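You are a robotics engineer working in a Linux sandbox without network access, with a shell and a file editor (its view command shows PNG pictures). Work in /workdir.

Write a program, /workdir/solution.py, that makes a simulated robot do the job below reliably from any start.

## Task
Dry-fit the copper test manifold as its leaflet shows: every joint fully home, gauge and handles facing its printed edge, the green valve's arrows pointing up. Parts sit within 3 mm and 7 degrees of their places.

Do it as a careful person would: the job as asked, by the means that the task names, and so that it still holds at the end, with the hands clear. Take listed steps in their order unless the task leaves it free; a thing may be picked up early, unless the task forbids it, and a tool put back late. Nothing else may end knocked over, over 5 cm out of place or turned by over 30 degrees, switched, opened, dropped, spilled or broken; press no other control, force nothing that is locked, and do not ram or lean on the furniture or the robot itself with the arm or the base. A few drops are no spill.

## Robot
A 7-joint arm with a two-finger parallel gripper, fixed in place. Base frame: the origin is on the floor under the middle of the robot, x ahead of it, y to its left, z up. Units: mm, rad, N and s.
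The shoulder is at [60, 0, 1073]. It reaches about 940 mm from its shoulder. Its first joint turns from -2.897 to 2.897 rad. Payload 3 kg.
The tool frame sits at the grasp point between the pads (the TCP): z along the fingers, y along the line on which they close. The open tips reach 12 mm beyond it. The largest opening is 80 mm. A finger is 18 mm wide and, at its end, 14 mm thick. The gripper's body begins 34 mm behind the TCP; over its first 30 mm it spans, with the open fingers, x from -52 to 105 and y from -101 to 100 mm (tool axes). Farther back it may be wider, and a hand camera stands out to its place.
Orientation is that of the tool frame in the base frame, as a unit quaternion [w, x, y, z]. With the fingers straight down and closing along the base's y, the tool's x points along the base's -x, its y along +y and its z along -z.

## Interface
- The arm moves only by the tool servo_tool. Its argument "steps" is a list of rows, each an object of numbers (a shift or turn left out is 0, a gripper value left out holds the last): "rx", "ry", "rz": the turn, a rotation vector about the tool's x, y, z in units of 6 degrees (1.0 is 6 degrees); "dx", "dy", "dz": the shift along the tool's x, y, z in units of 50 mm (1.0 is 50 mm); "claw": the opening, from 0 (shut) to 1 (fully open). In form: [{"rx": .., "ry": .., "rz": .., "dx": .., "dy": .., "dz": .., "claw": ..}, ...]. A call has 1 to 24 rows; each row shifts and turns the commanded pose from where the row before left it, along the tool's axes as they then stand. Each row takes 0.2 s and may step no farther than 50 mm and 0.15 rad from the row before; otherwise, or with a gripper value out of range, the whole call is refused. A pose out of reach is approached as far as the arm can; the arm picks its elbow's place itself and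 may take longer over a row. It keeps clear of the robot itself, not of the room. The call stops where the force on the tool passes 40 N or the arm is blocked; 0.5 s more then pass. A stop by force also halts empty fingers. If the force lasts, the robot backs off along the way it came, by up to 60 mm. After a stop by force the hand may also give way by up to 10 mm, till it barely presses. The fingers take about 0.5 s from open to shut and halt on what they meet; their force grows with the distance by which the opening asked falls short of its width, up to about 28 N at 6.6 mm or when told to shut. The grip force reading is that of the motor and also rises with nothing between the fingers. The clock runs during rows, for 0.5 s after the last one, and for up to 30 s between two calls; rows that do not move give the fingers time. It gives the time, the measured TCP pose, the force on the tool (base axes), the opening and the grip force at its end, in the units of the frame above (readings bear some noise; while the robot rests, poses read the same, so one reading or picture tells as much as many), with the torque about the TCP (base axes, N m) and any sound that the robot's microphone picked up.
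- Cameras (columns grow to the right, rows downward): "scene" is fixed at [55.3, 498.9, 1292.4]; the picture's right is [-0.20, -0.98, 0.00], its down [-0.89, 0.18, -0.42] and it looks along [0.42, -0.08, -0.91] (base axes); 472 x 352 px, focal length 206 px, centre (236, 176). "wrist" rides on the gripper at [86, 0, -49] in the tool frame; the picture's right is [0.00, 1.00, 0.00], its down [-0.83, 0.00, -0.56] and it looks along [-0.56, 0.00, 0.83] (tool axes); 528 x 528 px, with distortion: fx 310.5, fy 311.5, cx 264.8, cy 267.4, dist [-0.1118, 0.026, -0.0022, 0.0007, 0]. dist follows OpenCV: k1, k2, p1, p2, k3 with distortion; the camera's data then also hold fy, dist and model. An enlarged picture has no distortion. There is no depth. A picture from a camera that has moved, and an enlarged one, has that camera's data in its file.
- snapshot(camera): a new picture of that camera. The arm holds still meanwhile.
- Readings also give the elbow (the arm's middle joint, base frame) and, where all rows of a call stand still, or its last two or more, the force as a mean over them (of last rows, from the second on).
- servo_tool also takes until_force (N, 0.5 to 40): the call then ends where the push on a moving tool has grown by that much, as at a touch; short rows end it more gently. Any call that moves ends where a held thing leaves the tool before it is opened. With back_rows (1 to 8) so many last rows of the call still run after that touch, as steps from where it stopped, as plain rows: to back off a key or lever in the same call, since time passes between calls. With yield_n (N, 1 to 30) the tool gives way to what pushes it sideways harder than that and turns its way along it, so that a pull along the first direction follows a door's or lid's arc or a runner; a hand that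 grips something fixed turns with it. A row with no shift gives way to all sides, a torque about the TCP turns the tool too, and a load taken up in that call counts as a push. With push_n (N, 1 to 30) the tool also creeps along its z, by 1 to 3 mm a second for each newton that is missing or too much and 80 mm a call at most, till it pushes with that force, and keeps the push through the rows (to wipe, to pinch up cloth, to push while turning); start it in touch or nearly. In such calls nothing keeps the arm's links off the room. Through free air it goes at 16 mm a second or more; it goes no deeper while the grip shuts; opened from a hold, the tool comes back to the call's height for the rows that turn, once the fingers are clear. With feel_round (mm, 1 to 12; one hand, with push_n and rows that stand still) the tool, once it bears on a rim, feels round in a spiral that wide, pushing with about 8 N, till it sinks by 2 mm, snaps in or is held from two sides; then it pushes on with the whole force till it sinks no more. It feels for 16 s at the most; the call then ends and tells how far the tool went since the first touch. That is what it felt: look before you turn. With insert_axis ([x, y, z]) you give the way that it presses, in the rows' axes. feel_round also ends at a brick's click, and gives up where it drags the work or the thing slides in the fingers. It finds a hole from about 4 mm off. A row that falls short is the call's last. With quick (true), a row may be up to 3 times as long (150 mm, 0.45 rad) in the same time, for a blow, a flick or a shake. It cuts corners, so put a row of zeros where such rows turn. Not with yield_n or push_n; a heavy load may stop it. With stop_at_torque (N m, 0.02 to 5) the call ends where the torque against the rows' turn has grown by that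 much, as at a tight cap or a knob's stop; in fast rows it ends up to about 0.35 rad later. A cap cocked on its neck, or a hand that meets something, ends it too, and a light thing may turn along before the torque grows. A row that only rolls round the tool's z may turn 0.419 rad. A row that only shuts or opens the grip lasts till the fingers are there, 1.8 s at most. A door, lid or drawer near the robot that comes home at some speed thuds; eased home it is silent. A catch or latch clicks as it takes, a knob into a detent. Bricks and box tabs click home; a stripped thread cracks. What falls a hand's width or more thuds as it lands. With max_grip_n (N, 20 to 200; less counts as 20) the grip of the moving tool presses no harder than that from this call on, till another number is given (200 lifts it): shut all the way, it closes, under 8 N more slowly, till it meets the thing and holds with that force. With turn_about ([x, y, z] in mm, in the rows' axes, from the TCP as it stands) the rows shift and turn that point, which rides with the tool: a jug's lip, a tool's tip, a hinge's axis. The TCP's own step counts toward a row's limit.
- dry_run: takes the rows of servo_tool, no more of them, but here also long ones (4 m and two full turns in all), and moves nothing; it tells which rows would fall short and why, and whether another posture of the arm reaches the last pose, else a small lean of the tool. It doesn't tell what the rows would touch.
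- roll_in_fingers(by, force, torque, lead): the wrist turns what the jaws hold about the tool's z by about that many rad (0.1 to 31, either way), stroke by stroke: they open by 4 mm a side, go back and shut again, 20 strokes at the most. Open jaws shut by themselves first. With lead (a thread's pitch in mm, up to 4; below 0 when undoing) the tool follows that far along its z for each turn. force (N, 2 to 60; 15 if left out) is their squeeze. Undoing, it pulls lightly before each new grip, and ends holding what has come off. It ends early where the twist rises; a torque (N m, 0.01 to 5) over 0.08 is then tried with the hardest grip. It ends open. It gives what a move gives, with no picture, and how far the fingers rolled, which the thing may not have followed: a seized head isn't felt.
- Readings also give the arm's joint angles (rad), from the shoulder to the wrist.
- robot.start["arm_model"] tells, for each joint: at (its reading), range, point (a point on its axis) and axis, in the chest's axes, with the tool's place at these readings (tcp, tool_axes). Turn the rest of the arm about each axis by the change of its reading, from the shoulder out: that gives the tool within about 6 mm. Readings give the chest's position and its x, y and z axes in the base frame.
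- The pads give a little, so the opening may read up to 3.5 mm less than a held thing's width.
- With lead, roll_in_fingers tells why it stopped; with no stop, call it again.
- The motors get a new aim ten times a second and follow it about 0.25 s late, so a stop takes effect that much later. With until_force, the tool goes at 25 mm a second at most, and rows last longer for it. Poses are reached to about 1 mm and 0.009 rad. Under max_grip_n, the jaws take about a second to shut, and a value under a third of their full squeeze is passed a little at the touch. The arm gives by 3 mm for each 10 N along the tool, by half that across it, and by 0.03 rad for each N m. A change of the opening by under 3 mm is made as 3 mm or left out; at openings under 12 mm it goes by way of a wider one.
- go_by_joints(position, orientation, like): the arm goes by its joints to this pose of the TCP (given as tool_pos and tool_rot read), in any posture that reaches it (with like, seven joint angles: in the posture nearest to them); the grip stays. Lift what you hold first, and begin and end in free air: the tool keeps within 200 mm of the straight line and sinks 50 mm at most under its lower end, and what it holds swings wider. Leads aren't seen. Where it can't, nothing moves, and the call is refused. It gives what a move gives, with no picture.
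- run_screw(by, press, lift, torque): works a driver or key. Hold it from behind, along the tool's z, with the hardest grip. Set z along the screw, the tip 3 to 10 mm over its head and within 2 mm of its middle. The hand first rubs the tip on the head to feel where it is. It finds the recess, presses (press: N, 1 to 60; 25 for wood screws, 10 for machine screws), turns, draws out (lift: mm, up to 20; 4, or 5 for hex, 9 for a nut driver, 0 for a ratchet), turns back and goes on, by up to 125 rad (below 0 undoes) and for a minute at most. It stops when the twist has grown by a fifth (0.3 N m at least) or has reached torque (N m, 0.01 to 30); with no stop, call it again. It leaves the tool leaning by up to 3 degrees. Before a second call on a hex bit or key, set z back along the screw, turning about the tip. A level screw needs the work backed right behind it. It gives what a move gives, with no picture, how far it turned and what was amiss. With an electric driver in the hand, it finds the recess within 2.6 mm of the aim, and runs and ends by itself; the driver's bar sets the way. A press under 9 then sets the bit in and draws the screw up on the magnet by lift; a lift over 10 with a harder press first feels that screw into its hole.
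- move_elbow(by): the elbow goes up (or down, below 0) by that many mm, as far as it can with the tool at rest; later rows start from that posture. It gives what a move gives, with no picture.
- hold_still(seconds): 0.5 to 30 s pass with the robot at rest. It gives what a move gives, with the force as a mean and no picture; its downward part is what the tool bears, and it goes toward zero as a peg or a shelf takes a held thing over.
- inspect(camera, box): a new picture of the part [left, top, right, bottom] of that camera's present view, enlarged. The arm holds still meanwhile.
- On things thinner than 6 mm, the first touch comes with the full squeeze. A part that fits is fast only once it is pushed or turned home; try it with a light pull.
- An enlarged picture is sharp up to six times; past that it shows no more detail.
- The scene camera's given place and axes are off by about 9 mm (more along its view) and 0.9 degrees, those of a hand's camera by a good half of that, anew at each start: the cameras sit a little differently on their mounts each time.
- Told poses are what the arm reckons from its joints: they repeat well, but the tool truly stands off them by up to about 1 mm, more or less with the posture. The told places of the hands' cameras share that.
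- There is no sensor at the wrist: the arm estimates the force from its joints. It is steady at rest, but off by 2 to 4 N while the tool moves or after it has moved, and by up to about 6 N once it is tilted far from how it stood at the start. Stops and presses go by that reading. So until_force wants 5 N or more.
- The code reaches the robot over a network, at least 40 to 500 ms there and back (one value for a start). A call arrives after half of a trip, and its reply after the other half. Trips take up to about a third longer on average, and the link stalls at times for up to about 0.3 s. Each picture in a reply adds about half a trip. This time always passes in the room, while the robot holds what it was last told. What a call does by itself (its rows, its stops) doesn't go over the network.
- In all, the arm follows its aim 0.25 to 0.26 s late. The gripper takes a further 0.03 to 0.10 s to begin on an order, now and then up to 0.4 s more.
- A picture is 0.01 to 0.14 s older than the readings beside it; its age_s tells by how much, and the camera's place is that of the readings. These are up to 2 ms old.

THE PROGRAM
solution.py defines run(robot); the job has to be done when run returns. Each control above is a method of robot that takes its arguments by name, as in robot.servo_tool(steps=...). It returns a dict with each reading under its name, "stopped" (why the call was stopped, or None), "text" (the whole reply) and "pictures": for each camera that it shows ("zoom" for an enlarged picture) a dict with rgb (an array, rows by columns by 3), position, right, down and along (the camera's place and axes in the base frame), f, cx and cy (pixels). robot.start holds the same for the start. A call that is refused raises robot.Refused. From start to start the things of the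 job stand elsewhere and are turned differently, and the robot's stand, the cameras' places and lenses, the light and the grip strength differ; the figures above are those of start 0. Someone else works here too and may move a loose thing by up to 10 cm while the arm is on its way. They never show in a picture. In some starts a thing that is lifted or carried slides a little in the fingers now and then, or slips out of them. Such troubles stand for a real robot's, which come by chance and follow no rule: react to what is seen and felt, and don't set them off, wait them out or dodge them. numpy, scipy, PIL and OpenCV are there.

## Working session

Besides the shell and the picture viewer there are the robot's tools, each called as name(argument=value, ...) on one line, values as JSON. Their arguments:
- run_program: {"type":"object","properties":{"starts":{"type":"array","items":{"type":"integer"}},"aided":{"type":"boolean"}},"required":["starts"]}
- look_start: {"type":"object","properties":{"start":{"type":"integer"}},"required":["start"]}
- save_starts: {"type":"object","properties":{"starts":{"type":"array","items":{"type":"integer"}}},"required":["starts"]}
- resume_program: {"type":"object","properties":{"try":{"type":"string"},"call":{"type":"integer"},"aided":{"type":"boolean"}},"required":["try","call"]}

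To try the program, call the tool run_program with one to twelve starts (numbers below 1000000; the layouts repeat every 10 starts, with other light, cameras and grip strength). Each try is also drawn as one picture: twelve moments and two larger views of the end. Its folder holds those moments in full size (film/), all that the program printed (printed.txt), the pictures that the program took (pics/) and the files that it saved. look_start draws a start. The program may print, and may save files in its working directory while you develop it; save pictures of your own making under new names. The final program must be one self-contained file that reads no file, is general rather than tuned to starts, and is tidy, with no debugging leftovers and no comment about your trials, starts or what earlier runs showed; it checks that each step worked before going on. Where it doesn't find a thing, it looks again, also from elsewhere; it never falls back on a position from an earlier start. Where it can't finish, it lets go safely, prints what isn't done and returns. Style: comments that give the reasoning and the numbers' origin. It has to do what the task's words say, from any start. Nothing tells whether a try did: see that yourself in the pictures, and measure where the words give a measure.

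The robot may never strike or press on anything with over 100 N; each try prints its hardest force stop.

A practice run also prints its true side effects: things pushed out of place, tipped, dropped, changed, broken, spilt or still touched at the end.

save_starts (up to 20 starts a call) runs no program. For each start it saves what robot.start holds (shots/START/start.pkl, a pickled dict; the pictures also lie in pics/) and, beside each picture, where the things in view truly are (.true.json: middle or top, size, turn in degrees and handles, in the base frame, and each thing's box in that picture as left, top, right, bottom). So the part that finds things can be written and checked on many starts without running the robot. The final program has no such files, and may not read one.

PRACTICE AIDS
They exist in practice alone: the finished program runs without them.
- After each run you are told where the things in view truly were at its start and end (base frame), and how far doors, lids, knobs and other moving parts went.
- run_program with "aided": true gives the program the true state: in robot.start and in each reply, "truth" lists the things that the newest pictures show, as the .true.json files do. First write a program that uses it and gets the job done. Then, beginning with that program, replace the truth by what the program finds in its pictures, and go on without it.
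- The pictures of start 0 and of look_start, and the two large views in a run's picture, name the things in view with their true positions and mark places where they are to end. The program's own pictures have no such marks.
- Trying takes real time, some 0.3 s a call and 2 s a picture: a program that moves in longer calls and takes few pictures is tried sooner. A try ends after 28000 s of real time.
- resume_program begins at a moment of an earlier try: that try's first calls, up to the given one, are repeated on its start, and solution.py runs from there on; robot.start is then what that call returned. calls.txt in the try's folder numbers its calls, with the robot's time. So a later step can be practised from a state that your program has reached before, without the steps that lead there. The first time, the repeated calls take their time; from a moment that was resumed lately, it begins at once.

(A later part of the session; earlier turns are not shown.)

```bash
cd /workdir; cat src/e_search.py src/f_scene.py
```

```text
# ----------------------------------------------------------------------------- finding things

RANDOM = np.random.default_rng(0)


def sphere(n):
    """Directions spread evenly by the golden angle."""
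    z, turn = 1 - (2 * np.arange(n) + 1) / n, np.arange(n) * np.pi * (3 - np.sqrt(5))
    return np.column_stack([np.sqrt(1 - z * z) * np.cos(turn), np.sqrt(1 - z * z) * np.sin(turn), z])


DIRECTIONS = sphere(120)    # about 18 degrees apart, which moves a pipe's outline by 1 % of its radius


@lru_cache(None)
def looks_of(kind, faces=110, edges=90):
    """What a kind shows toward each direction: points on its faces with their colours and the
    area that each stands for, and points on its edges with their tangents and share of length."""
    shape, looks = kind.shape, []
    corners = np.vstack([s.corners for s in shape.solids]) - shape.centre
    colours = np.array([s.colour for s in shape.solids])
    for direction in DIRECTIONS:
        eye, R = shape.centre + 30 * shape.reach * direction, frame_along(direction)
        low, high = (corners @ R).min(0)[:2], (corners @ R).max(0)[:2]
        grid = np.stack(np.meshgrid(*np.linspace(low, high, 36).T), -1).reshape(-1, 2)
        cell = (high - low) / 35
        rays = shape.centre + (grid + RANDOM.uniform(-0.5, 0.5, grid.shape) * cell) @ R[:, :2].T - eye
        t = shape.entries(eye, rays)
        hits = np.flatnonzero(np.isfinite(t.min(0)))
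        i = hits[np.linspace(0, len(hits) - 1, faces).astype(int)]
        pitch = shape.reach / 25
        points, tangents = shape.edges(eye, pitch)
        j = np.linspace(0, len(points) - 1, edges).astype(int)
        seen = np.linalg.norm(np.cross(tangents[j], direction), axis=1)
        looks.append((eye + rays[i] * t.min(0)[i, None], colours[t.argmin(0)[i]], len(hits) * cell.prod() / faces,
                      points[j], tangents[j], seen * len(points) * pitch / edges))
    return [np.array(column, int if k == 1 else np.float32) for k, column in enumerate(zip(*looks))]


class Evidence:
    """One view, ready to judge guesses. A pixel speaks for a guess as far as it fits the guess's
    colour better than that of what is already known to be there."""

    def __init__(self, view, known):
        self.view, self.clear = view, view.clear()
        self.fits = view.colours()
        self.depth, colour = view.render(known)
        expected = np.take_along_axis(self.fits, np.where(colour < 0, GREY, colour)[None], 0)
        self.gain = (self.fits - np.maximum(expected, 0.35)) * self.clear
        self.gain[ANY] = 0
        self.grain = view.grain() * self.clear
        self.depth = np.where(self.clear > 0, self.depth, 0)
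        self.blurred = {}

    def maps(self, kind, blur):
        """The maps of gain and grain, blurred by so many pixels."""
        colours = tuple(sorted({s.colour for s in kind.shape.solids}))
        if (colours, blur) not in self.blurred:
            gain = np.zeros_like(self.gain)
            for c in colours:
                gain[c] = cv2.GaussianBlur(self.gain[c], (0, 0), blur)
            # Blur spreads a thin edge out, so it's raised again.
            grain = [cv2.GaussianBlur(g, (0, 0), blur) * np.hypot(1, blur / 1.5) for g in self.grain]
            self.blurred[colours, blur] = gain.reshape(len(gain), -1), [g.ravel() for g in grain]
        return self.blurred[colours, blur]

    def spots(self, P, points, slack):
        """The pixels (flat index and u, v) of each guess's points, and whether they're in sight."""
        uvw = points @ np.swapaxes(P[:, :, :3], 1, 2) + P[:, None, :, 3]
        depth = np.maximum(uvw[..., 2], 1)
        u, v = uvw[..., 0] / depth, uvw[..., 1] / depth
        width, height = self.view.size
        inside = (u > 0) & (u < width - 1) & (v > 0) & (v < height - 1) & (depth > 20)
        index = np.where(inside, (v + 0.5).astype(np.int32) * width + (u + 0.5).astype(np.int32), 0)
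        return index, u, v, inside & (depth < self.depth.ravel()[index] + slack)

    def facing(self, kind, poses):
        toward = ((self.view.eye - poses[:, :3, 3])[:, None] @ poses[:, :3, :3])[:, 0] - kind.shape.centre
        bins = (toward @ DIRECTIONS.T).argmax(1)
        return [column[bins] for column in looks_of(kind)], (self.view.matrix @ poses).astype(np.float32)

    def score(self, kind, poses, blur):
        """The area (mm^2) that speaks for each pose; an edge counts as a strip a twelfth of the
        thing's reach wide, and a missing one counts against it."""
        (faces, colours, area, edges, tangents, length), P = self.facing(kind, poses)
        gain, grain = self.maps(kind, blur)
        index, _, _, seen = self.spots(P, faces, 3 + blur)
        score = area * (gain[colours, index] * seen).sum(1)
        index, u, v, seen = self.spots(P, edges, 3 + blur)
        step = tangents @ np.swapaxes(P[:, :, :3], 1, 2)
        du, dv = step[..., 0] - u * step[..., 2], step[..., 1] - v * step[..., 2]
        match = ((dv * dv - du * du) * grain[0][index] - 2 * du * dv * grain[1][index]) / (du * du + dv * dv + 1e-9)
        return score + kind.shape.reach / 12 * ((np.minimum(match, 1) - 0.25) * seen * length).sum(1)

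    def tally(self, thing):
        """Of the thing's coloured faces: the share that is in sight, and the share that is in
        sight and has the right colour."""
        (faces, colours, *_), P = self.facing(thing.kind, thing.pose[None])
        index, _, _, seen = self.spots(P, faces, 3)
        counts = (colours != GREY) & (colours != ANY)
        fit = self.fits.reshape(len(self.fits), -1)[colours, index]
        return np.array([(seen & counts).sum(), (fit * (seen & counts)).sum()]) / max(counts.sum(), 8)


def search(kind, sheets, guesses, penalty=lambda kind, poses: 0, free=1, keep=24):
    """The best pose near any of the guesses, and its score. The best guesses breed: each is
    replaced by its best random neighbour, while the blur and the steps shrink together. Steps
    go by the pixel, so the sheets' scale sets how far the search reaches; `free` weights the
    three shifts and three turns."""
    centre = kind.shape.centre
    pixel = 1 / np.mean([sheet.view.scale(apply(guesses[0], centre)) for sheet in sheets])

    def judge(poses, blur):
        return np.mean([sheet.score(kind, poses, blur) for sheet in sheets], 0) - penalty(kind, poses)

    scores = judge(guesses, 3.0)
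    for blur in (3.0, 2.0, 1.3, 0.8):
        best = np.argsort(-scores)[:keep]
        guesses, keep = guesses[best], max(keep // 2, 3)
        for shrink in (1.0, 0.7, 0.5):
            poses = np.repeat(guesses, 14, 0)
            step = RANDOM.normal(0, blur * pixel * shrink, (len(poses), 6)) * free
            step *= RANDOM.random(step.shape) < 0.6
            step[::14] = 0
            R, middle = rot(step[:, 3:] * 2 / kind.shape.reach) @ poses[:, :3, :3], apply(poses, centre[None])[:, 0]
            poses = pose(R, middle + step[:, :3] - R @ centre)
            scores = judge(poses, blur).reshape(-1, 14)
            guesses, scores = poses[np.arange(len(scores)) * 14 + scores.argmax(1)], scores.max(1)
    return guesses[scores.argmax()], scores.max()


def outline_in(view, kind, known, pitch):
    """A function from a pose to the kind's edges that this view shows."""
    depth = np.where(view.clear() > 0, view.render(known)[0], 0)
    depth = cv2.erode(np.minimum(depth, 1e4).astype(np.float32), np.ones((3, 3), np.uint8))

    def outline(T):
        points, tangents = kind.shape.edges(apply(inverse(T), view.eye), pitch)
        local = apply(inverse(view.pose) @ T, points)
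        seen = local[:, 2] < sample(depth, view.pixels(local)) + 4
        return points[seen], tangents[seen]
    return outline


def polish(thing, views, known, prior, spreads, about=None, close_to=None):
    """Lays the thing's edges on those in the views. `prior` holds how far it may shift along the
    axes of the frame `about` (else the base's, at its centre) and turn about them. Gives the new
    thing; its merit is the share of its edges that were met. With `close_to`, only the edges round
    that point are used."""
    kind = thing.kind
    centre, reach = (thing.centre, kind.shape.reach) if close_to is None else (close_to, 30)
    about = pose(p=centre) if about is None else about
    inner = inverse(about) @ thing.pose

    def moved(x):
        return about @ nudge(x) @ inner

    sights = []
    for view in views:
        view = view.around(centre, reach + 8, min(view.scale(centre), 4.0))
        outline = outline_in(view, kind, known, max(1.5, reach / 50))
        sights.append(Sight(view, lambda x, outline=outline: outline(moved(x)),
                            lambda x, into=inverse(view.pose): into @ moved(x)))
    x, met = align(sights, np.zeros(6), prior, spreads)
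    return Thing(kind, moved(x), met)


def volume(sheets, colours, frame, low, high, pitch):
    """For each colour, its mean gain over the views at the points of a box in a frame, as an
    array by z, y and x. It's high only where the views agree that something new is there."""
    size = np.maximum(((np.array(high) - low) / pitch).astype(int), 1)
    total = np.zeros((len(colours) + 1,) + tuple(size[::-1]), np.float32)
    for sheet in sheets:
        maps = [*np.maximum(sheet.gain[colours], -0.3), sheet.clear.astype(np.float32)]
        maps = [cv2.merge(maps[i:i + 4]) for i in range(0, len(maps), 4)]
        P = sheet.view.matrix @ frame @ pose(np.eye(3) * pitch, low)
        u, v = np.meshgrid(np.arange(size[0]), np.arange(size[1]))
        for k in range(size[2]):
            H = np.column_stack([P[:, 0], P[:, 1], P[:, 3] + k * P[:, 2]])
            ahead = H[2, 0] * u + H[2, 1] * v + H[2, 2] > 50
            layer = np.dstack([cv2.warpPerspective(m, H, tuple(size[:2]), flags=cv2.WARP_INVERSE_MAP) for m in maps])
            total[:, k] += np.moveaxis(layer, 2, 0) * ahead
    return total[:-1] / np.maximum(total[-1], 2.5)


def peaks(field, frame, low, pitch, least):
    """The field's local maxima as (value, point in the base frame), the highest first."""
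    field = ndimage.gaussian_filter(field, 0.8)
    where = np.argwhere((field == ndimage.maximum_filter(field, 5)) & (field > least))
    found = zip(field[tuple(where.T)], apply(frame, low + where[:, ::-1] * pitch))
    return sorted(found, key=lambda peak: -peak[0])


def guesses_at(kind, colour, seeds, turns):
    """Poses with these turns that put a point of this colour on one of the seeds."""
    marked, n = [s for s in kind.shape.solids if s.colour == colour], len(turns)
    points = np.vstack([(s.surface(max(4, kind.shape.reach / 20)) * 0.7 + 0.3 * s.corners.mean(0)) for s in marked])
    anchors = points[RANDOM.integers(len(points), size=n)]
    return pose(turns, np.array(seeds)[RANDOM.integers(len(seeds), size=n)] - (turns @ anchors[..., None])[..., 0])


def any_heading(n):
    return rot(np.outer(RANDOM.uniform(-np.pi, np.pi, n), Z))


# ----------------------------------------------------------------------------- the scene

FREE = np.array([3, 3, 3, 0.1, 0.1, 0.1])           # how far polishing may move a part
FLAT = np.array([6, 6, 1e-3, 1e-5, 1e-5, 0.03])     # and a thing that stands on the bench
# The colours to seek, the rarest first, and the parts that each may belong to.
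MARKS = {BLUE: [COCK], RED: [WHEEL], GREEN: [CHECK], BLACK: [GAUGE], COPPER: [SHORT, MEDIUM, LONG, BEND],
         BRASS: [CHECK, TAIL, SILENCER], TAN: [SILENCER]}


def find_manifold(views):
    """The manifold among the copper that the views agree on, at any usual bench height."""
    sheets = [Evidence(view.resized(0.4), []) for view in views]
    low = np.array([-700, -900, 700])
    field = volume(sheets, [COPPER], np.eye(4), low, (1000, 1000, 830), 7)[0]
    seeds = np.array([point for _, point in peaks(field, np.eye(4), low, 7, 0.15)[:60]])
    if len(seeds) == 0:
        return None
    guesses = guesses_at(MANIFOLD, COPPER, seeds, any_heading(12000))
    found, _ = search(MANIFOLD, sheets, guesses, free=[1, 1, 1, 0, 0, 1], keep=64)
    manifold = Thing(MANIFOLD, found)
    seen, right = np.sum([sheet.tally(manifold) for sheet in sheets], 0)
    log('manifold', found[:3, 3], np.degrees(heading(found[:3, 0])), seen, right)  # dev
    return manifold if seen > 1.5 and right > 0.4 * seen else None


def bench_tint(views):
    """The commonest tint of the pictures, which is that of the grey bench."""
    tints = np.vstack([view.tint()[::4, ::4].reshape(-1, 2) for view in views])
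    counts, *bins = np.histogram2d(*tints.T, 60, [[-0.15, 0.15]] * 2)
    best = np.unravel_index(ndimage.gaussian_filter(counts, 1.5).argmax(), counts.shape)
    return np.array([edges[i:i + 2].mean() for edges, i in zip(bins, best)])


def pad_edges(opening):
    """The edges of the black pads' backs in the tool's frame, measured in enlarged pictures."""
    x, near, far = 8.35, -5.62, 10.11
    lines = np.array([[(x, 3, far), (x, 8.5, far)], [(-x, 3, near), (-x, 7.1, near)],
                      [(x, 9.5, near + 1), (x, 9.5, far - 1)], [(1 - x, 8.09, near), (x - 1, 8.09, near)]])
    lines = np.vstack([(lines + Y * opening / 2) * [1, side, 1] for side in (1, -1)])
    points = [np.linspace(a, b, int(np.linalg.norm(b - a) / 0.6)) for a, b in lines]
    return np.vstack(points), np.vstack([np.tile(unit(p[-1] - p[0]), (len(p), 1)) for p in points])


def calibrate(camera, manifold, views, pad_views):
    """Finds how the camera really sits on the hand, together with the manifold's pose: seen from
    many sides the manifold must stay in one place, and the pads must be where the hand has them."""
    def place(x):
        return pose(rot(Z * x[9]) @ manifold.pose[:3, :3], manifold.pose[:3, 3] + x[6:9])

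    def sight(view):
        outline = outline_in(view, MANIFOLD, [], 5)
        return Sight(view, lambda x: outline(place(x)), lambda x: inverse(view.told @ nudge(x)) @ place(x))

    # The mount is off by some 5 mm and half a degree.
    x, prior = np.zeros(10), [6, 6, 6, 0.012, 0.012, 0.012, 15, 15, 10, 0.05]
    pads = [Sight(view, lambda x, view=view: pad_edges(view.opening), lambda x: inverse(camera.in_tool @ nudge(x)))
            for view in pad_views]
    for more, spreads in (([], (12, 8, 5)), ([], (3, 2, 1, 0.6)), (pads, (2, 1.2, 0.6, 0.3))):
        x, met = align([sight(v) for v in views if v.sees(manifold.skin(20)).mean() > 0.3] + more, x, prior, spreads)
        camera.error = nudge(x)
        log('calibrate', x[:3], x[3:6] * 1000, place(x)[:3, 3], np.degrees(heading(place(x)[:3, 0])), met)  # dev
    log('pads', align(pads, x, np.full(10, 1e-6), (0.3,))[1])  # dev
    return Thing(MANIFOLD, place(x), met)


def arrow_vote(valve, views, known):
    """Above zero if the arrows on the check valve's green band point along its z, below zero if
    against it. Going along an arrow, its white widens all at once and then tapers to the tip."""
    height, turn = np.linspace(21, 37, 33), np.linspace(0, 2 * np.pi, 144, endpoint=False)
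    out = np.column_stack([np.cos(turn), np.sin(turn), 0 * turn])
    points = apply(valve.pose, 13 * out + height[:, None, None] * Z)
    white = weight = np.zeros(points.shape[:2])
    for view in views:
        view = view.around(valve.centre, 25, min(view.scale(valve.centre), 4.0))
        facing = np.sum(unit(view.eye - points) * (out @ valve.pose[:3, :3].T), -1)
        uv = view.project(points)
        free = (view.clear() > 0) & (view.render(known)[0] > apply(inverse(view.pose), valve.centre)[2])
        trust = np.maximum(facing - 0.3, 0) ** 2 * sample(free.astype(np.float32), uv)
        white = white + trust * ramp(sample(view.tint()[..., 0], uv), -0.6, -0.2)
        weight = weight + trust
    profile = (white.sum(1) / np.maximum(weight.sum(1), 1e-6))
    log('arrows', (profile * 100).round().astype(int), weight.sum())  # dev
    rise = np.diff(profile)
    return np.sum(rise[2:-2] ** 3) / max(np.sum(np.abs(rise[2:-2]) ** 3), 1e-9)


class Scene:
    """What is known of the bench: the manifold, the furniture round it, and the parts."""

    def __init__(self, manifold):
        self.manifold, self.furniture, self.loose, self.fitted = manifold, [], [], {}
        self.places = np.zeros((0, 3))      # points of the bench top, well inside its edges

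    @property
    def bench(self):
        return self.manifold.pose[2, 3]

    def things(self, *without):
        things = [self.manifold, *self.furniture, *self.fitted.values(), *self.loose]
        return [thing for thing in things if thing not in without]

    def wanted(self, kind):
        return sum(slot.kind is kind and slot not in self.fitted for slot in SLOTS)

    def lacking(self):
        """The kinds of which fewer loose parts are known than are still to be fitted."""
        return [k for k in PARTS if sum(t.kind is k for t in self.loose) < self.wanted(k)]

    def local(self, points):
        return apply(inverse(self.manifold.pose), points)

    def off_row(self, points):
        """The level distance from the row of sockets."""
        x, y = np.moveaxis(self.local(points), -1, 0)[:2]
        return np.hypot(np.maximum(np.abs(x) - SOCKETS[-1], 0), y)

    def find_furniture(self, views):
        """The board at each end of the manifold and the leaflet behind it; they're in the hand's
        way and hide parts."""
        small, boards = [view.resized(0.4) for view in views], (PIPE_BOARD, FITTINGS_BOARD)
        for kinds, low, high in ((boards, (-520, -300, 18), (-100, 200, 30)), (boards, (100, -300, 18), (520, 200, 30)),
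                                 ((LEAFLET,), (-350, 100, 20), (350, 280, 100))):
            kind = kinds[0]
            sheets = [Evidence(view, self.things()) for view in small]
            field = volume(sheets, [kind.mark], self.manifold.pose, low, high, 10)[0]
            seeds = apply(self.manifold.pose, low + np.argwhere(field > 0.25)[:, ::-1] * 10)
            if len(seeds) < 30:
                continue
            sheets = [sheet for sheet in sheets if sheet.view.sees(seeds).mean() > 0.1]
            # All three stand roughly square to the manifold.
            turns = rot(np.outer(RANDOM.uniform(-0.6, 0.6, 3000), Z)) @ self.manifold.pose[:3, :3]
            guesses = guesses_at(kind, kind.mark, seeds, turns)
            guesses[:, 2, 3] = self.bench
            # The wall behind the bench is the colour of paper too.
            found, score = search(kind, sheets, guesses, lambda _, T: 1e4 * np.maximum(self.local(T[:, :3, 3])[:, 1] - high[1], 0),
                                  free=[1, 1, 0, 0, 0, 1], keep=32)
            # The boards differ only in what stands on them, which takes the full pictures to see.
            options = [polish(Thing(kind, found @ pose(rot(Z * turn))), views, self.things(), FLAT, (5, 2, 1))
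                       for kind in kinds for turn in ([0, np.pi] if kinds is boards else [0])]
            if score > 0:
                self.furniture.append(max(options, key=lambda option: option.merit))

    def map_bench(self, views):
        """Finds where the bench is, by its plain grey; the floor and the next table are tinted."""
        x, y = np.meshgrid(np.arange(-620, 621, 10), np.arange(-420, 321, 10))
        points = apply(self.manifold.pose, np.dstack([x, y, 0 * x]))
        seen = grey = 0
        for view in (view.resized(0.4) for view in views):
            bare = (view.clear() > 0) & np.isinf(view.render(self.things())[0])
            plain = bare & (np.linalg.norm(view.tint(), axis=2) < 0.07) & (view.rgb.max(2) > 50)
            seen, grey = (n + sample(m.astype(np.float32), view.project(points)) for n, m in ((seen, bare), (grey, plain)))
        bench = ((seen > 0.9) & (grey > 0.5 * seen)) | (gap(points, self.things()) < 25)
        regions, _ = ndimage.label(ndimage.distance_transform_edt(np.pad(bench, 1))[1:-1, 1:-1] * 10 > 55)
        self.places = points[(regions == regions[(x == 0) & (y == 0)]) & (y < 100)]

    def identify(self, seed, colour, views):
        """The part that best explains the colour at the seed, or None if none fits."""
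        kinds, known = [kind for kind in MARKS[colour] if self.wanted(kind)], self.things()
        views = sorted((v for v in views if v.sees(seed)), key=lambda v: -v.scale(seed))[:6]
        radius = max(kind.shape.reach for kind in kinds) * 1.6 + 10
        sheets = [Evidence(view.around(seed, radius, 0.9), known) for view in views]
        if len(views) < 2 or np.mean([sample(s.gain[colour], s.view.project(seed + 3 * CUBE)).max() for s in sheets]) < 0.15:
            return None
        # The leaflet bears nothing, though it shows pictures of pipes.
        near = [t for t in known if t.distance(seed) < radius and t.kind is not LEAFLET]

        def unrest(kind, poses):
            """A part neither reaches into other things nor floats."""
            points = apply(poses, kind.probes)
            least = np.minimum(gap(points, near), points[..., 2] - self.bench).min(1)
            return 60 * np.maximum(-2.5 - least, 0) + 12 * np.clip(least - 3, 0, 30)

        options = []
        for kind in kinds:
            # Parts mostly stand or lie level, so most of the guesses do.
            level = rot(np.outer(RANDOM.integers(4, size=300), X) * np.pi / 2) @ rot(
                np.outer(RANDOM.integers(4, size=300), Z) * np.pi / 2)
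            turns = np.vstack([any_heading(300) @ kind.standing, any_heading(300) @ level,
                               Rotation.random(400, random_state=RANDOM).as_matrix()])
            options.append((kind, *search(kind, sheets, guesses_at(kind, colour, [seed], turns), unrest)))
        best = max(score for *_, score in options)
        if best < 60:
            return None
        # Turned end for end or back to front a part covers nearly the same pixels, and so do the
        # small brass parts among each other; fine edges have to decide between these.
        options = [(kind, T) for kind, T, score in options if score > 0.75 * best]
        options += [(kind, search(kind, sheets, (T @ kind.flip(axis))[None], unrest, keep=1)[0]) for kind, T in options
                    for axis in {TAIL: [X], SILENCER: [X], GAUGE: [Z], BEND: [X]}.get(kind, [])]
        things = [polish(Thing(kind, T), views, known, FREE, (2, 1)) for kind, T in options]
        scores = [np.mean([s.score(t.kind, t.pose[None], 0.8) for s in sheets]) - unrest(t.kind, t.pose[None])[0] for t in things]
        thing = things[np.argmax([score * t.merit for score, t in zip(scores, things)])]
        seen, right = np.sum([sheet.tally(thing) for sheet in sheets], 0)
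        thing.note = [(t.kind.name[:5], round(s), round(t.merit, 2)) for s, t in zip(scores, things)], round(seen, 1), round(right / max(seen, .8), 2)  # dev
        thing.merit *= min(right / max(seen, 0.8) / 0.7, 1) * min(max(scores) / 150, 1)
        return thing if thing.merit > 0.4 else None

    def shows(self, thing, views):
        """How much of the thing the views should show, and what share of that has its colour."""
        reach = thing.kind.shape.reach
        views = [view.around(thing.centre, reach + 5, 0.9) for view in views if view.sees(thing.centre)]
        seen, right = sum((Evidence(view, self.things(thing)).tally(thing) for view in views), np.zeros(2))
        return seen, right / max(seen, 1e-3)

    def review(self, views, middle, size):
        """Brings the loose parts up to date in a box of this size, square to the manifold. Each
        find explains its pixels away, so that nothing is counted twice. Gives the new finds."""
        for thing in list(self.loose):
            seen, right = self.shows(thing, views)
            if seen > 0.8 and right < 0.4:
                log('gone', thing.kind.name, self.local(thing.centre), seen, right)  # dev
                self.loose.remove(thing)
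        frame, finds, tried = self.manifold.pose, [], []
        low, high = (self.local(middle) + side * np.array(size) / 2 for side in (-1, 1))
        low[2] = max(low[2], 6)
        for _ in range(2):
            sheets = [Evidence(view.resized(min(0.6, 0.7 / view.scale(middle))), self.things()) for view in views]
            before = len(finds)
            for colour, field in zip(MARKS, volume(sheets, list(MARKS), frame, low, high, 4)):
                for _, seed in peaks(field, frame, low, 4, 0.1)[:40] if any(map(self.wanted, MARKS[colour])) else []:
                    if gap(seed, self.things()) < 4 or any(
                            c == colour and np.linalg.norm(seed - p) < 20 for c, p in tried):
                        continue
                    found = self.identify(seed, colour, views)
                    if found:
                        finds.append(found)
                        self.loose.append(found)
                    else:
                        tried.append((colour, seed))
            if len(finds) == before:
                break
        return finds
```

```bash
cd /workdir; cat src/g_plan.py src/h_arm.py
```

```text
# ----------------------------------------------------------------------------- planning

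PALM_SHAPE = Shape(PALM)
PALM_POINTS = PALM_SHAPE.skin(11)
FINGER_POINTS = Shape(fingers(2)).skin(4.5)
PLAY = 13.0         # how much wider than a part the fingers open to go round it
STAND_OFF = 70.0    # from so far back along the fingers, the hand camera looks straight at a part


def hand_points(opening):
    """Points on the fingers at one opening or several."""
    return FINGER_POINTS + np.multiply.outer(np.asarray(opening) / 2 - 1, np.sign(FINGER_POINTS[:, 1:2]) * Y)


class Grips:
    """All ways to hold one kind of part: tool poses in its frame, with widths, openings and costs."""

    def __init__(self, kind):
        columns = zip(*(self.on_site(kind, site) for site in kind.sites))
        self.poses, self.widths, self.costs = (np.concatenate(column) for column in columns)
        self.openings = np.minimum(self.widths + PLAY, 80)

    @staticmethod
    def on_site(kind, site):
        length, axis = np.linalg.norm(site.b - site.a), unit(site.b - site.a)
        if site.across is None:
            closings = rot(np.outer(np.arange(1 if kind.spins else 16) * np.pi / 8, axis)) @ frame_along(axis)[:, 0]
        else:
            closings = [site.across, -site.across]
        stops = site.a + np.outer(np.linspace(-3, length + 3, int(min(length, 60) / 4.5) + 3), axis)
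        poses, costs = [], []
        for y in closings:
            for z in rot(np.outer(np.arange(32) * np.pi / 16, y)) @ frame_along(y)[:, 0]:
                # Only a part that may have to be turned over is ever held from below.
                if z[2] > 0.2 and kind is not CHECK:
                    continue
                # Stopping short of the middle lets the tips clear the bench beside a lying part.
                aside = z - (z @ axis) * axis
                for short in (0, 3, 5.6, 8.2) if np.linalg.norm(aside) > 0.5 else (0,):
                    poses.append(pose(np.column_stack([np.cross(y, z), y, z]), stops - short * unit(aside)))
                    costs.append(np.full(len(stops), site.cost + 0.04 * short))
        poses, costs = np.concatenate(poses), np.concatenate(costs)

        # The pads span x from -8.3 to 8.3 and z from -5.6 to 10.1; their outer millimetre doesn't count.
        spine = apply(inverse(poses), np.linspace(site.a, site.b, int(length) + 1))
        touch = ((np.abs(spine[..., 0]) < 7.4) & (np.abs(spine[..., 2] - 2.25) < 6.9)).sum(1)
        poses, costs = poses[touch >= 6], (costs + 1.2 * ramp(touch, 14, 0))[touch >= 6]

        # Neither the closing fingers nor the palm may meet any other bit of the part.
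        skin, free = kind.shape.skin(3), []
        for chunk in np.array_split(inverse(poses), len(poses) // 400 + 1):
            points = apply(chunk, skin)
            x, y, z = np.abs(points[..., 0]), np.abs(points[..., 1]), points[..., 2]
            outer = (site.width + PLAY) / 2 + np.where(z < -8, 29, 17)
            swept = (x < np.where(z < -8, 12.5, 10.5)) & (z < 13.5) & (y > site.width / 2 + 0.5) & (y < outer)
            swept[z < -28] |= PALM_SHAPE.gap(points[z < -28].T) < 4
            free.append(~swept.any(1))
        free = np.concatenate(free)
        return poses[free], np.full(free.sum(), float(site.width)), costs[free]


grips_of = lru_cache(None)(Grips)


def equivalents(kind, flips=True):
    """The turns that leave a part as it was."""
    spins = pose(rot(np.outer(np.arange(24 if kind.spins else 1) * np.pi / 12, Z)))
    return np.concatenate([spins @ flip for flip in kind.same[:2 if flips else 1]])


class Move:
    """A way to take a part to a goal: the grip (the tool's pose in the part's frame), the part's
    pose as it's taken and as it's put, and what that costs."""

    def __init__(self, part, grips, index, source, goal, cost):
        self.part, self.source, self.goal, self.cost = part, source, goal, cost
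        self.grip, self.width, self.opening = grips.poses[index], grips.widths[index], grips.openings[index]


class Planner:
    """Chooses grips, viewpoints and ways that keep the arm clear of what the scene holds."""

    def __init__(self, chain):
        self.chain, self.bench = chain, -np.inf
        self.refused = []       # tool poses that the arm turned out not to reach

    def slack(self, poses, points, things):
        """The room (mm) to spare at each tool pose, for the palm and for these points on the
        fingers and their load. The palm's points are coarser and it swings more, so it needs more."""
        tips, palm = apply(poses, points), apply(poses, PALM_POINTS)
        return np.min([np.minimum(gap(tips, things), tips[..., 2] - self.bench).min(1) - 1,
                       0.7 * (np.minimum(gap(palm, things, 30) - 3, palm[..., 2] - self.bench).min(1) - 4)], 0)

    def links_clear(self, postures, things):
        """Whether wrist and forearm, taken as balls, keep off the things and off the robot's column."""
        _, points, axes = self.chain.forward(postures)
        wrist, fore = points[:, 5], unit(points[:, 3] - points[:, 5])
        balls = np.stack([wrist, wrist + 65 * axes[:, 5], wrist - 65 * axes[:, 5], points[:, 6] - 120 * axes[:, 6]]
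                         + [wrist + along * fore for along in (80, 160, 240)], 1)
        room = np.minimum(gap(balls, things, 75), balls[..., 2] - self.bench)
        column = np.clip(balls, self.chain.shoulder - 1e3 * Z, self.chain.shoulder + 80 * Z)
        return (room.min(1) > 62) & (np.linalg.norm(balls - column, axis=2)[:, :4].min(1) > 215)

    def reach_costs(self, poses, things):
        """Little where the arm reaches a pose at ease, infinite where it can't."""
        postures, room = self.chain.postures(poses)
        fine = (room > 0.08) & self.links_clear(postures, things)
        for T in self.refused:
            fine &= np.abs(poses - T)[:, :3].dot([150, 150, 150, 1]).max(1) > 50
        return np.where(fine, 1.5 * ramp(room, 0.5, 0) ** 2, np.inf)

    def visit_costs(self, poses, openings, things):
        """The cost of bringing the open hand to each pose along its fingers."""
        costs = np.zeros(len(poses))
        for back, weight in ((0, 1.5), (STAND_OFF / 3, 0), (2 * STAND_OFF / 3, 0), (STAND_OFF, 0.5)):
            live = np.flatnonzero(np.isfinite(costs))
            if len(live):
                slack = self.slack(poses[live] @ pose(p=-back * Z), hand_points(openings[live]), things)
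                costs[live] += np.where(slack > back / 15, weight * np.exp(-np.abs(slack) / 3.5), np.inf)
        live = np.flatnonzero(np.isfinite(costs))
        if len(live):
            both = np.concatenate([poses[live], poses[live] @ pose(p=-STAND_OFF * Z)])
            costs[live] += self.reach_costs(both, things).reshape(2, -1).max(0)
        return costs

    def lean_costs(self, grips, places, weight):
        """For each grip and place of the part, a cost for the hand's lean; infinite if the hand
        would lie flat or reach into the bench, as its corners tell at a glance."""
        up = np.einsum('pj,gjk->gpk', places[:, 2], grips.poses)
        corners = np.vstack([box.corners for box in PALM[:4]])
        lowest = np.min([up[..., :3] @ corner for corner in corners], 0) - 4
        lowest = np.minimum(lowest, 12 * up[..., 2] - 9 * np.abs(up[..., 0]) - 1) + up[..., 3]
        lean = np.arccos(np.clip(-up[..., 2], -1, 1))
        return np.where((lean < 1.65) & (lowest > self.bench), weight * (lean / 0.8) ** 2, np.inf)

    def plan(self, part, things, goals=None, fees=0.0, weight=1.0, limit=9.0):
        """The cheapest Move that takes the part to one of the goals (each with its fee), or None;
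        without goals, the cheapest way to take hold of it. Each grip's costs at both ends begin
        as lower bounds. The most promising are worked out in full, till a finished grip is near
        enough to the best bound; the longer that takes, the less it asks."""
        grips = grips_of(part.kind)
        ends = [part.pose @ equivalents(part.kind)] + ([] if goals is None else [goals])
        costs = [self.lean_costs(grips, places, w) + fee for places, w, fee in zip(ends, (0.5, weight), (0, fees))]
        known = [np.isinf(cost) for cost in costs]

        def totals(costs):
            return grips.costs + sum(cost.min(1) for cost in costs)

        for enough in count(0.2, 0.1):
            sure = [np.where(done, cost, np.inf) for cost, done in zip(costs, known)]
            best, least = totals(sure).argmin(), totals(sure).min()
            if least < min(totals(costs).min() + enough, limit):
                places = [end[cost[best].argmin()] for end, cost in zip(ends, sure)]
                return Move(part, grips, best, places[0], places[-1], least)
            if totals(costs).min() >= limit:
                return None
            for places, cost, done in zip(ends, costs, known):
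                # What each grip would cost with each place, if its other end is at its best. A
                # little chance spreads the work over different grips.
                hope = np.where(done, np.inf, cost + (totals(costs) - np.minimum(cost.min(1), 1e3))[:, None]).ravel()
                order = np.flatnonzero(hope < min(least, limit))
                order = order[np.argsort(hope[order] + enough * RANDOM.random(len(order)))[:120]]
                g, p = np.unravel_index(order, cost.shape)
                cost[g, p] += self.visit_costs(places[p] @ grips.poses[g], grips.openings[g], things)
                done[g, p] = True

    def viewpoints(self, camera, target, distances, pitches, things, lowest=0.0):
        """Tool poses from which the camera looks at the target, the directions of those looks,
        and their costs."""
        radial = heading(target - self.chain.shoulder)
        tilt = np.arcsin(camera.in_tool[2, 2])      # how far it looks down when the fingers do
        poses, costs = [], []
        for turn in np.arange(12) * np.pi / 6:
            for pitch in np.radians(pitches):
                R = downward(radial + turn, tilt - pitch)
                for k, distance in enumerate(distances):
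                    eye = target - distance * R @ camera.in_tool[:3, 2]
                    poses.append(pose(R, eye - R @ camera.in_tool[:3, 3]))
                    costs.append(0.4 * k)
        poses, costs = np.array(poses), np.array(costs)
        fine = (self.slack(poses, hand_points(80), things) > 18) & (poses[:, 2, 3] > lowest)
        poses, costs = poses[fine], costs[fine]
        if len(poses):
            costs = costs + self.reach_costs(poses, things)
        poses, costs = poses[np.isfinite(costs)], costs[np.isfinite(costs)]
        return poses, poses[:, :3, :3] @ camera.in_tool[:3, 2], costs

    def ways(self, start, goal, points, things, ceiling):
        """Ways from start to goal that are clear for the hand and its load, the lowest first: up,
        across and down, each leg as a list of poses."""
        ends = self.slack(np.array([start, goal]), points, things)
        direct = self.chain.arc(start, goal)
        if self.slack(direct, points, things).min() > (12 if len(direct) > 3 else min(ends.min() - 1, 12)):
            yield [direct]
        low = max(start[2, 3], goal[2, 3])
        for height in np.arange(low, max(ceiling, low + 1), 22):
            a, b = self.raised(start, height), self.raised(goal, height)
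            legs = [line(start, a), self.chain.arc(a, b), line(b, goal)]
            needs = [min(ends[0] - 2, 0), 12, min(ends[1] - 2, 0)]
            if all(self.slack(legs[i], points, things).min() > needs[i] for i in (1, 0, 2)):
                yield legs

    def raised(self, T, height):
        """The pose lifted to a height; at the edge of the arm's reach it's also drawn inward."""
        out = (T[:3, 3] - self.chain.shoulder) * [1, 1, 0]
        lift = max(height - T[2, 3], 0)
        inward = np.clip(np.linalg.norm(out) - 700, 0, 0.6 * max(lift - 80, 0))
        return shifted(T, lift * Z - inward * unit(out))


# ----------------------------------------------------------------------------- moving

class Mishap(Exception):
    """A step went otherwise than planned; the job looks afresh and tries again."""


class Dropped(Mishap):
    """The fingers are empty when they shouldn't be."""


class Arm:
    """The robot's calls, with a check of each reply."""

    def __init__(self, robot):
        self.robot, self.now = robot, robot.start
        self.chain = Chain(robot.start)
        self.planner = Planner(self.chain)
        self.lens = robot.start['pictures']['wrist']
        self.camera = Camera(inverse(self.tool) @ told_pose(self.lens))
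        self.held = None    # the part between the fingers, posed in the tool's frame
        self.ceiling = self.chain.shoulder[2]       # a height at which the hand clears everything

    @property
    def tool(self):
        w, x, y, z = self.now['tool_rot']
        return pose(Rotation.from_quat([x, y, z, w]).as_matrix(), self.now['tool_pos'])

    @property
    def opening(self):
        return self.now['grip_width']

    @property
    def load(self):
        """The held part in the base frame."""
        return Thing(self.held.kind, self.tool @ self.held.pose)

    def call(self, control, **arguments):
        before = self.opening
        try:
            self.now = control(**arguments)
        except self.robot.Refused as refusal:
            raise Mishap(f'the robot refused a move ({refusal})') from None
        trace(self, arguments)  # dev
        if self.held and (self.opening < min(before - 7, 6) or 'left the tool' in self.now['text']):
            raise Dropped(f'the {self.held.kind.name} slipped out of the fingers')

    def servo(self, rows, **options):
        self.call(self.robot.servo_tool, steps=rows, **options)

    def feel(self, path, force):
        """Goes along a path till the push has grown by the force; True if it has."""
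        rows = rows_along(path)
        for first in range(0, len(rows), 24):
            self.servo(rows[first:first + 24], **({'until_force': force} if force else {}))
            if self.now['stopped']:
                return True
            if 'out of reach' in self.now['text']:
                self.planner.refused.append(path[-1])
                raise Mishap('the arm fell short of a pose')
        return False

    def glide(self, path):
        """Goes along a path that should be free."""
        if self.feel(path, None):
            raise Mishap(f"the arm was stopped on its way ({self.now['stopped']})")

    def shift(self, by):
        self.glide(line(self.tool, shifted(self.tool, by)))

    def settle(self, goal):
        """Takes out what is left between the tool and a pose close by."""
        self.glide(line(self.tool, goal, 12))

    def open(self, width):
        self.held = None
        self.servo([{'claw': min(width / 80, 1.0)}, {}])

    def shut(self):
        self.servo([{'claw': 0.0}, {}, {}, {}])

    def outline(self):
        """Points on the fingers and on what they hold."""
        points = hand_points(self.opening)
        return points if self.held is None else np.vstack([points, self.held.skin(5)])

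    def go(self, goal, things, then=None):
        """Takes the tool to a goal by the lowest clear way, in a posture from which it can go on
        to the pose `then`. Rows let the elbow drift toward the joints' ends; where that would
        cramp the arm, it goes high over everything by its joints, into a fresh posture."""
        planner, start, points = self.planner, self.tool, self.outline()
        onward = [] if then is None else [line(goal, then)]
        ease = min(self.chain.postures(np.array([goal, goal if then is None else then]))[1].min() - 0.1, 0.25)
        ceiling = self.ceiling + (self.held.kind.height if self.held else 0)
        cramped = []
        for _, legs in zip(range(4), planner.ways(start, goal, points, things, ceiling)):
            postures = self.chain.follow(self.now['joint angles'], np.concatenate(legs + onward))
            if postures is None or not planner.links_clear(postures[1:], things).all():
                continue
            room = self.chain.room(postures)
            if room.min() > min(0.05, room[0] - 0.01):
                cramped.append(legs)
                if self.held or (room[-1] > ease and abs(postures[-1, 2]) < 0.9):
                    return self.travel(legs)
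        a, b = planner.raised(start, ceiling), planner.raised(goal, ceiling)
        up, down = line(start, a), line(b, goal)
        like, room = self.chain.postures(b[None])
        if (room[0] > 0.03 and self.chain.follow(like[0], np.concatenate([down] + onward)) is not None
                and all(planner.slack(leg, points, things).min() > min(planner.slack(end[None], points, things)[0] - 2, 0)
                        for leg, end in ((up, start), (down, goal)))):
            self.travel([up])
            x, y, z, w = Rotation.from_matrix(b[:3, :3]).as_quat()
            self.call(self.robot.go_by_joints, position=b[:3, 3].tolist(), orientation=[w, x, y, z], like=like[0].tolist())
            return self.travel([down])
        if cramped:
            return self.travel(cramped[0])
        planner.refused.append(goal if then is None else then)
        raise Mishap('no clear way was found for the hand')

    def travel(self, legs):
        """One call for each leg, since the arm cuts the corners within a call."""
        for leg in legs:
            if np.abs(leg[-1] - self.tool)[:3].dot([100, 100, 100, 1]).max() > 1.5:
                self.glide(np.concatenate([self.tool[None], leg[1:]]))

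    def picture(self, point=None, radius=None):
        """The hand camera's whole view, or the part of it within a radius of a point."""
        if point is None:
            return self.camera.take(self.robot.snapshot(camera='wrist')['pictures']['wrist'], self.opening)
        x, y, depth = apply(inverse(self.tool @ self.camera.in_tool @ self.camera.error), point)
        size, focal = len(self.lens['rgb']), self.lens['f']
        half = np.clip(focal * radius / depth, size / 12, size / 2)     # it's sharp up to six times
        middle = np.clip([self.lens['cx'] + focal * x / depth, self.lens['cy'] + focal * y / depth], half, size - half)
        box = [int(round(edge)) for edge in (*(middle - half), *(middle + half))]
        return self.camera.take(self.robot.inspect(camera='wrist', box=box)['pictures']['zoom'], self.opening)
```

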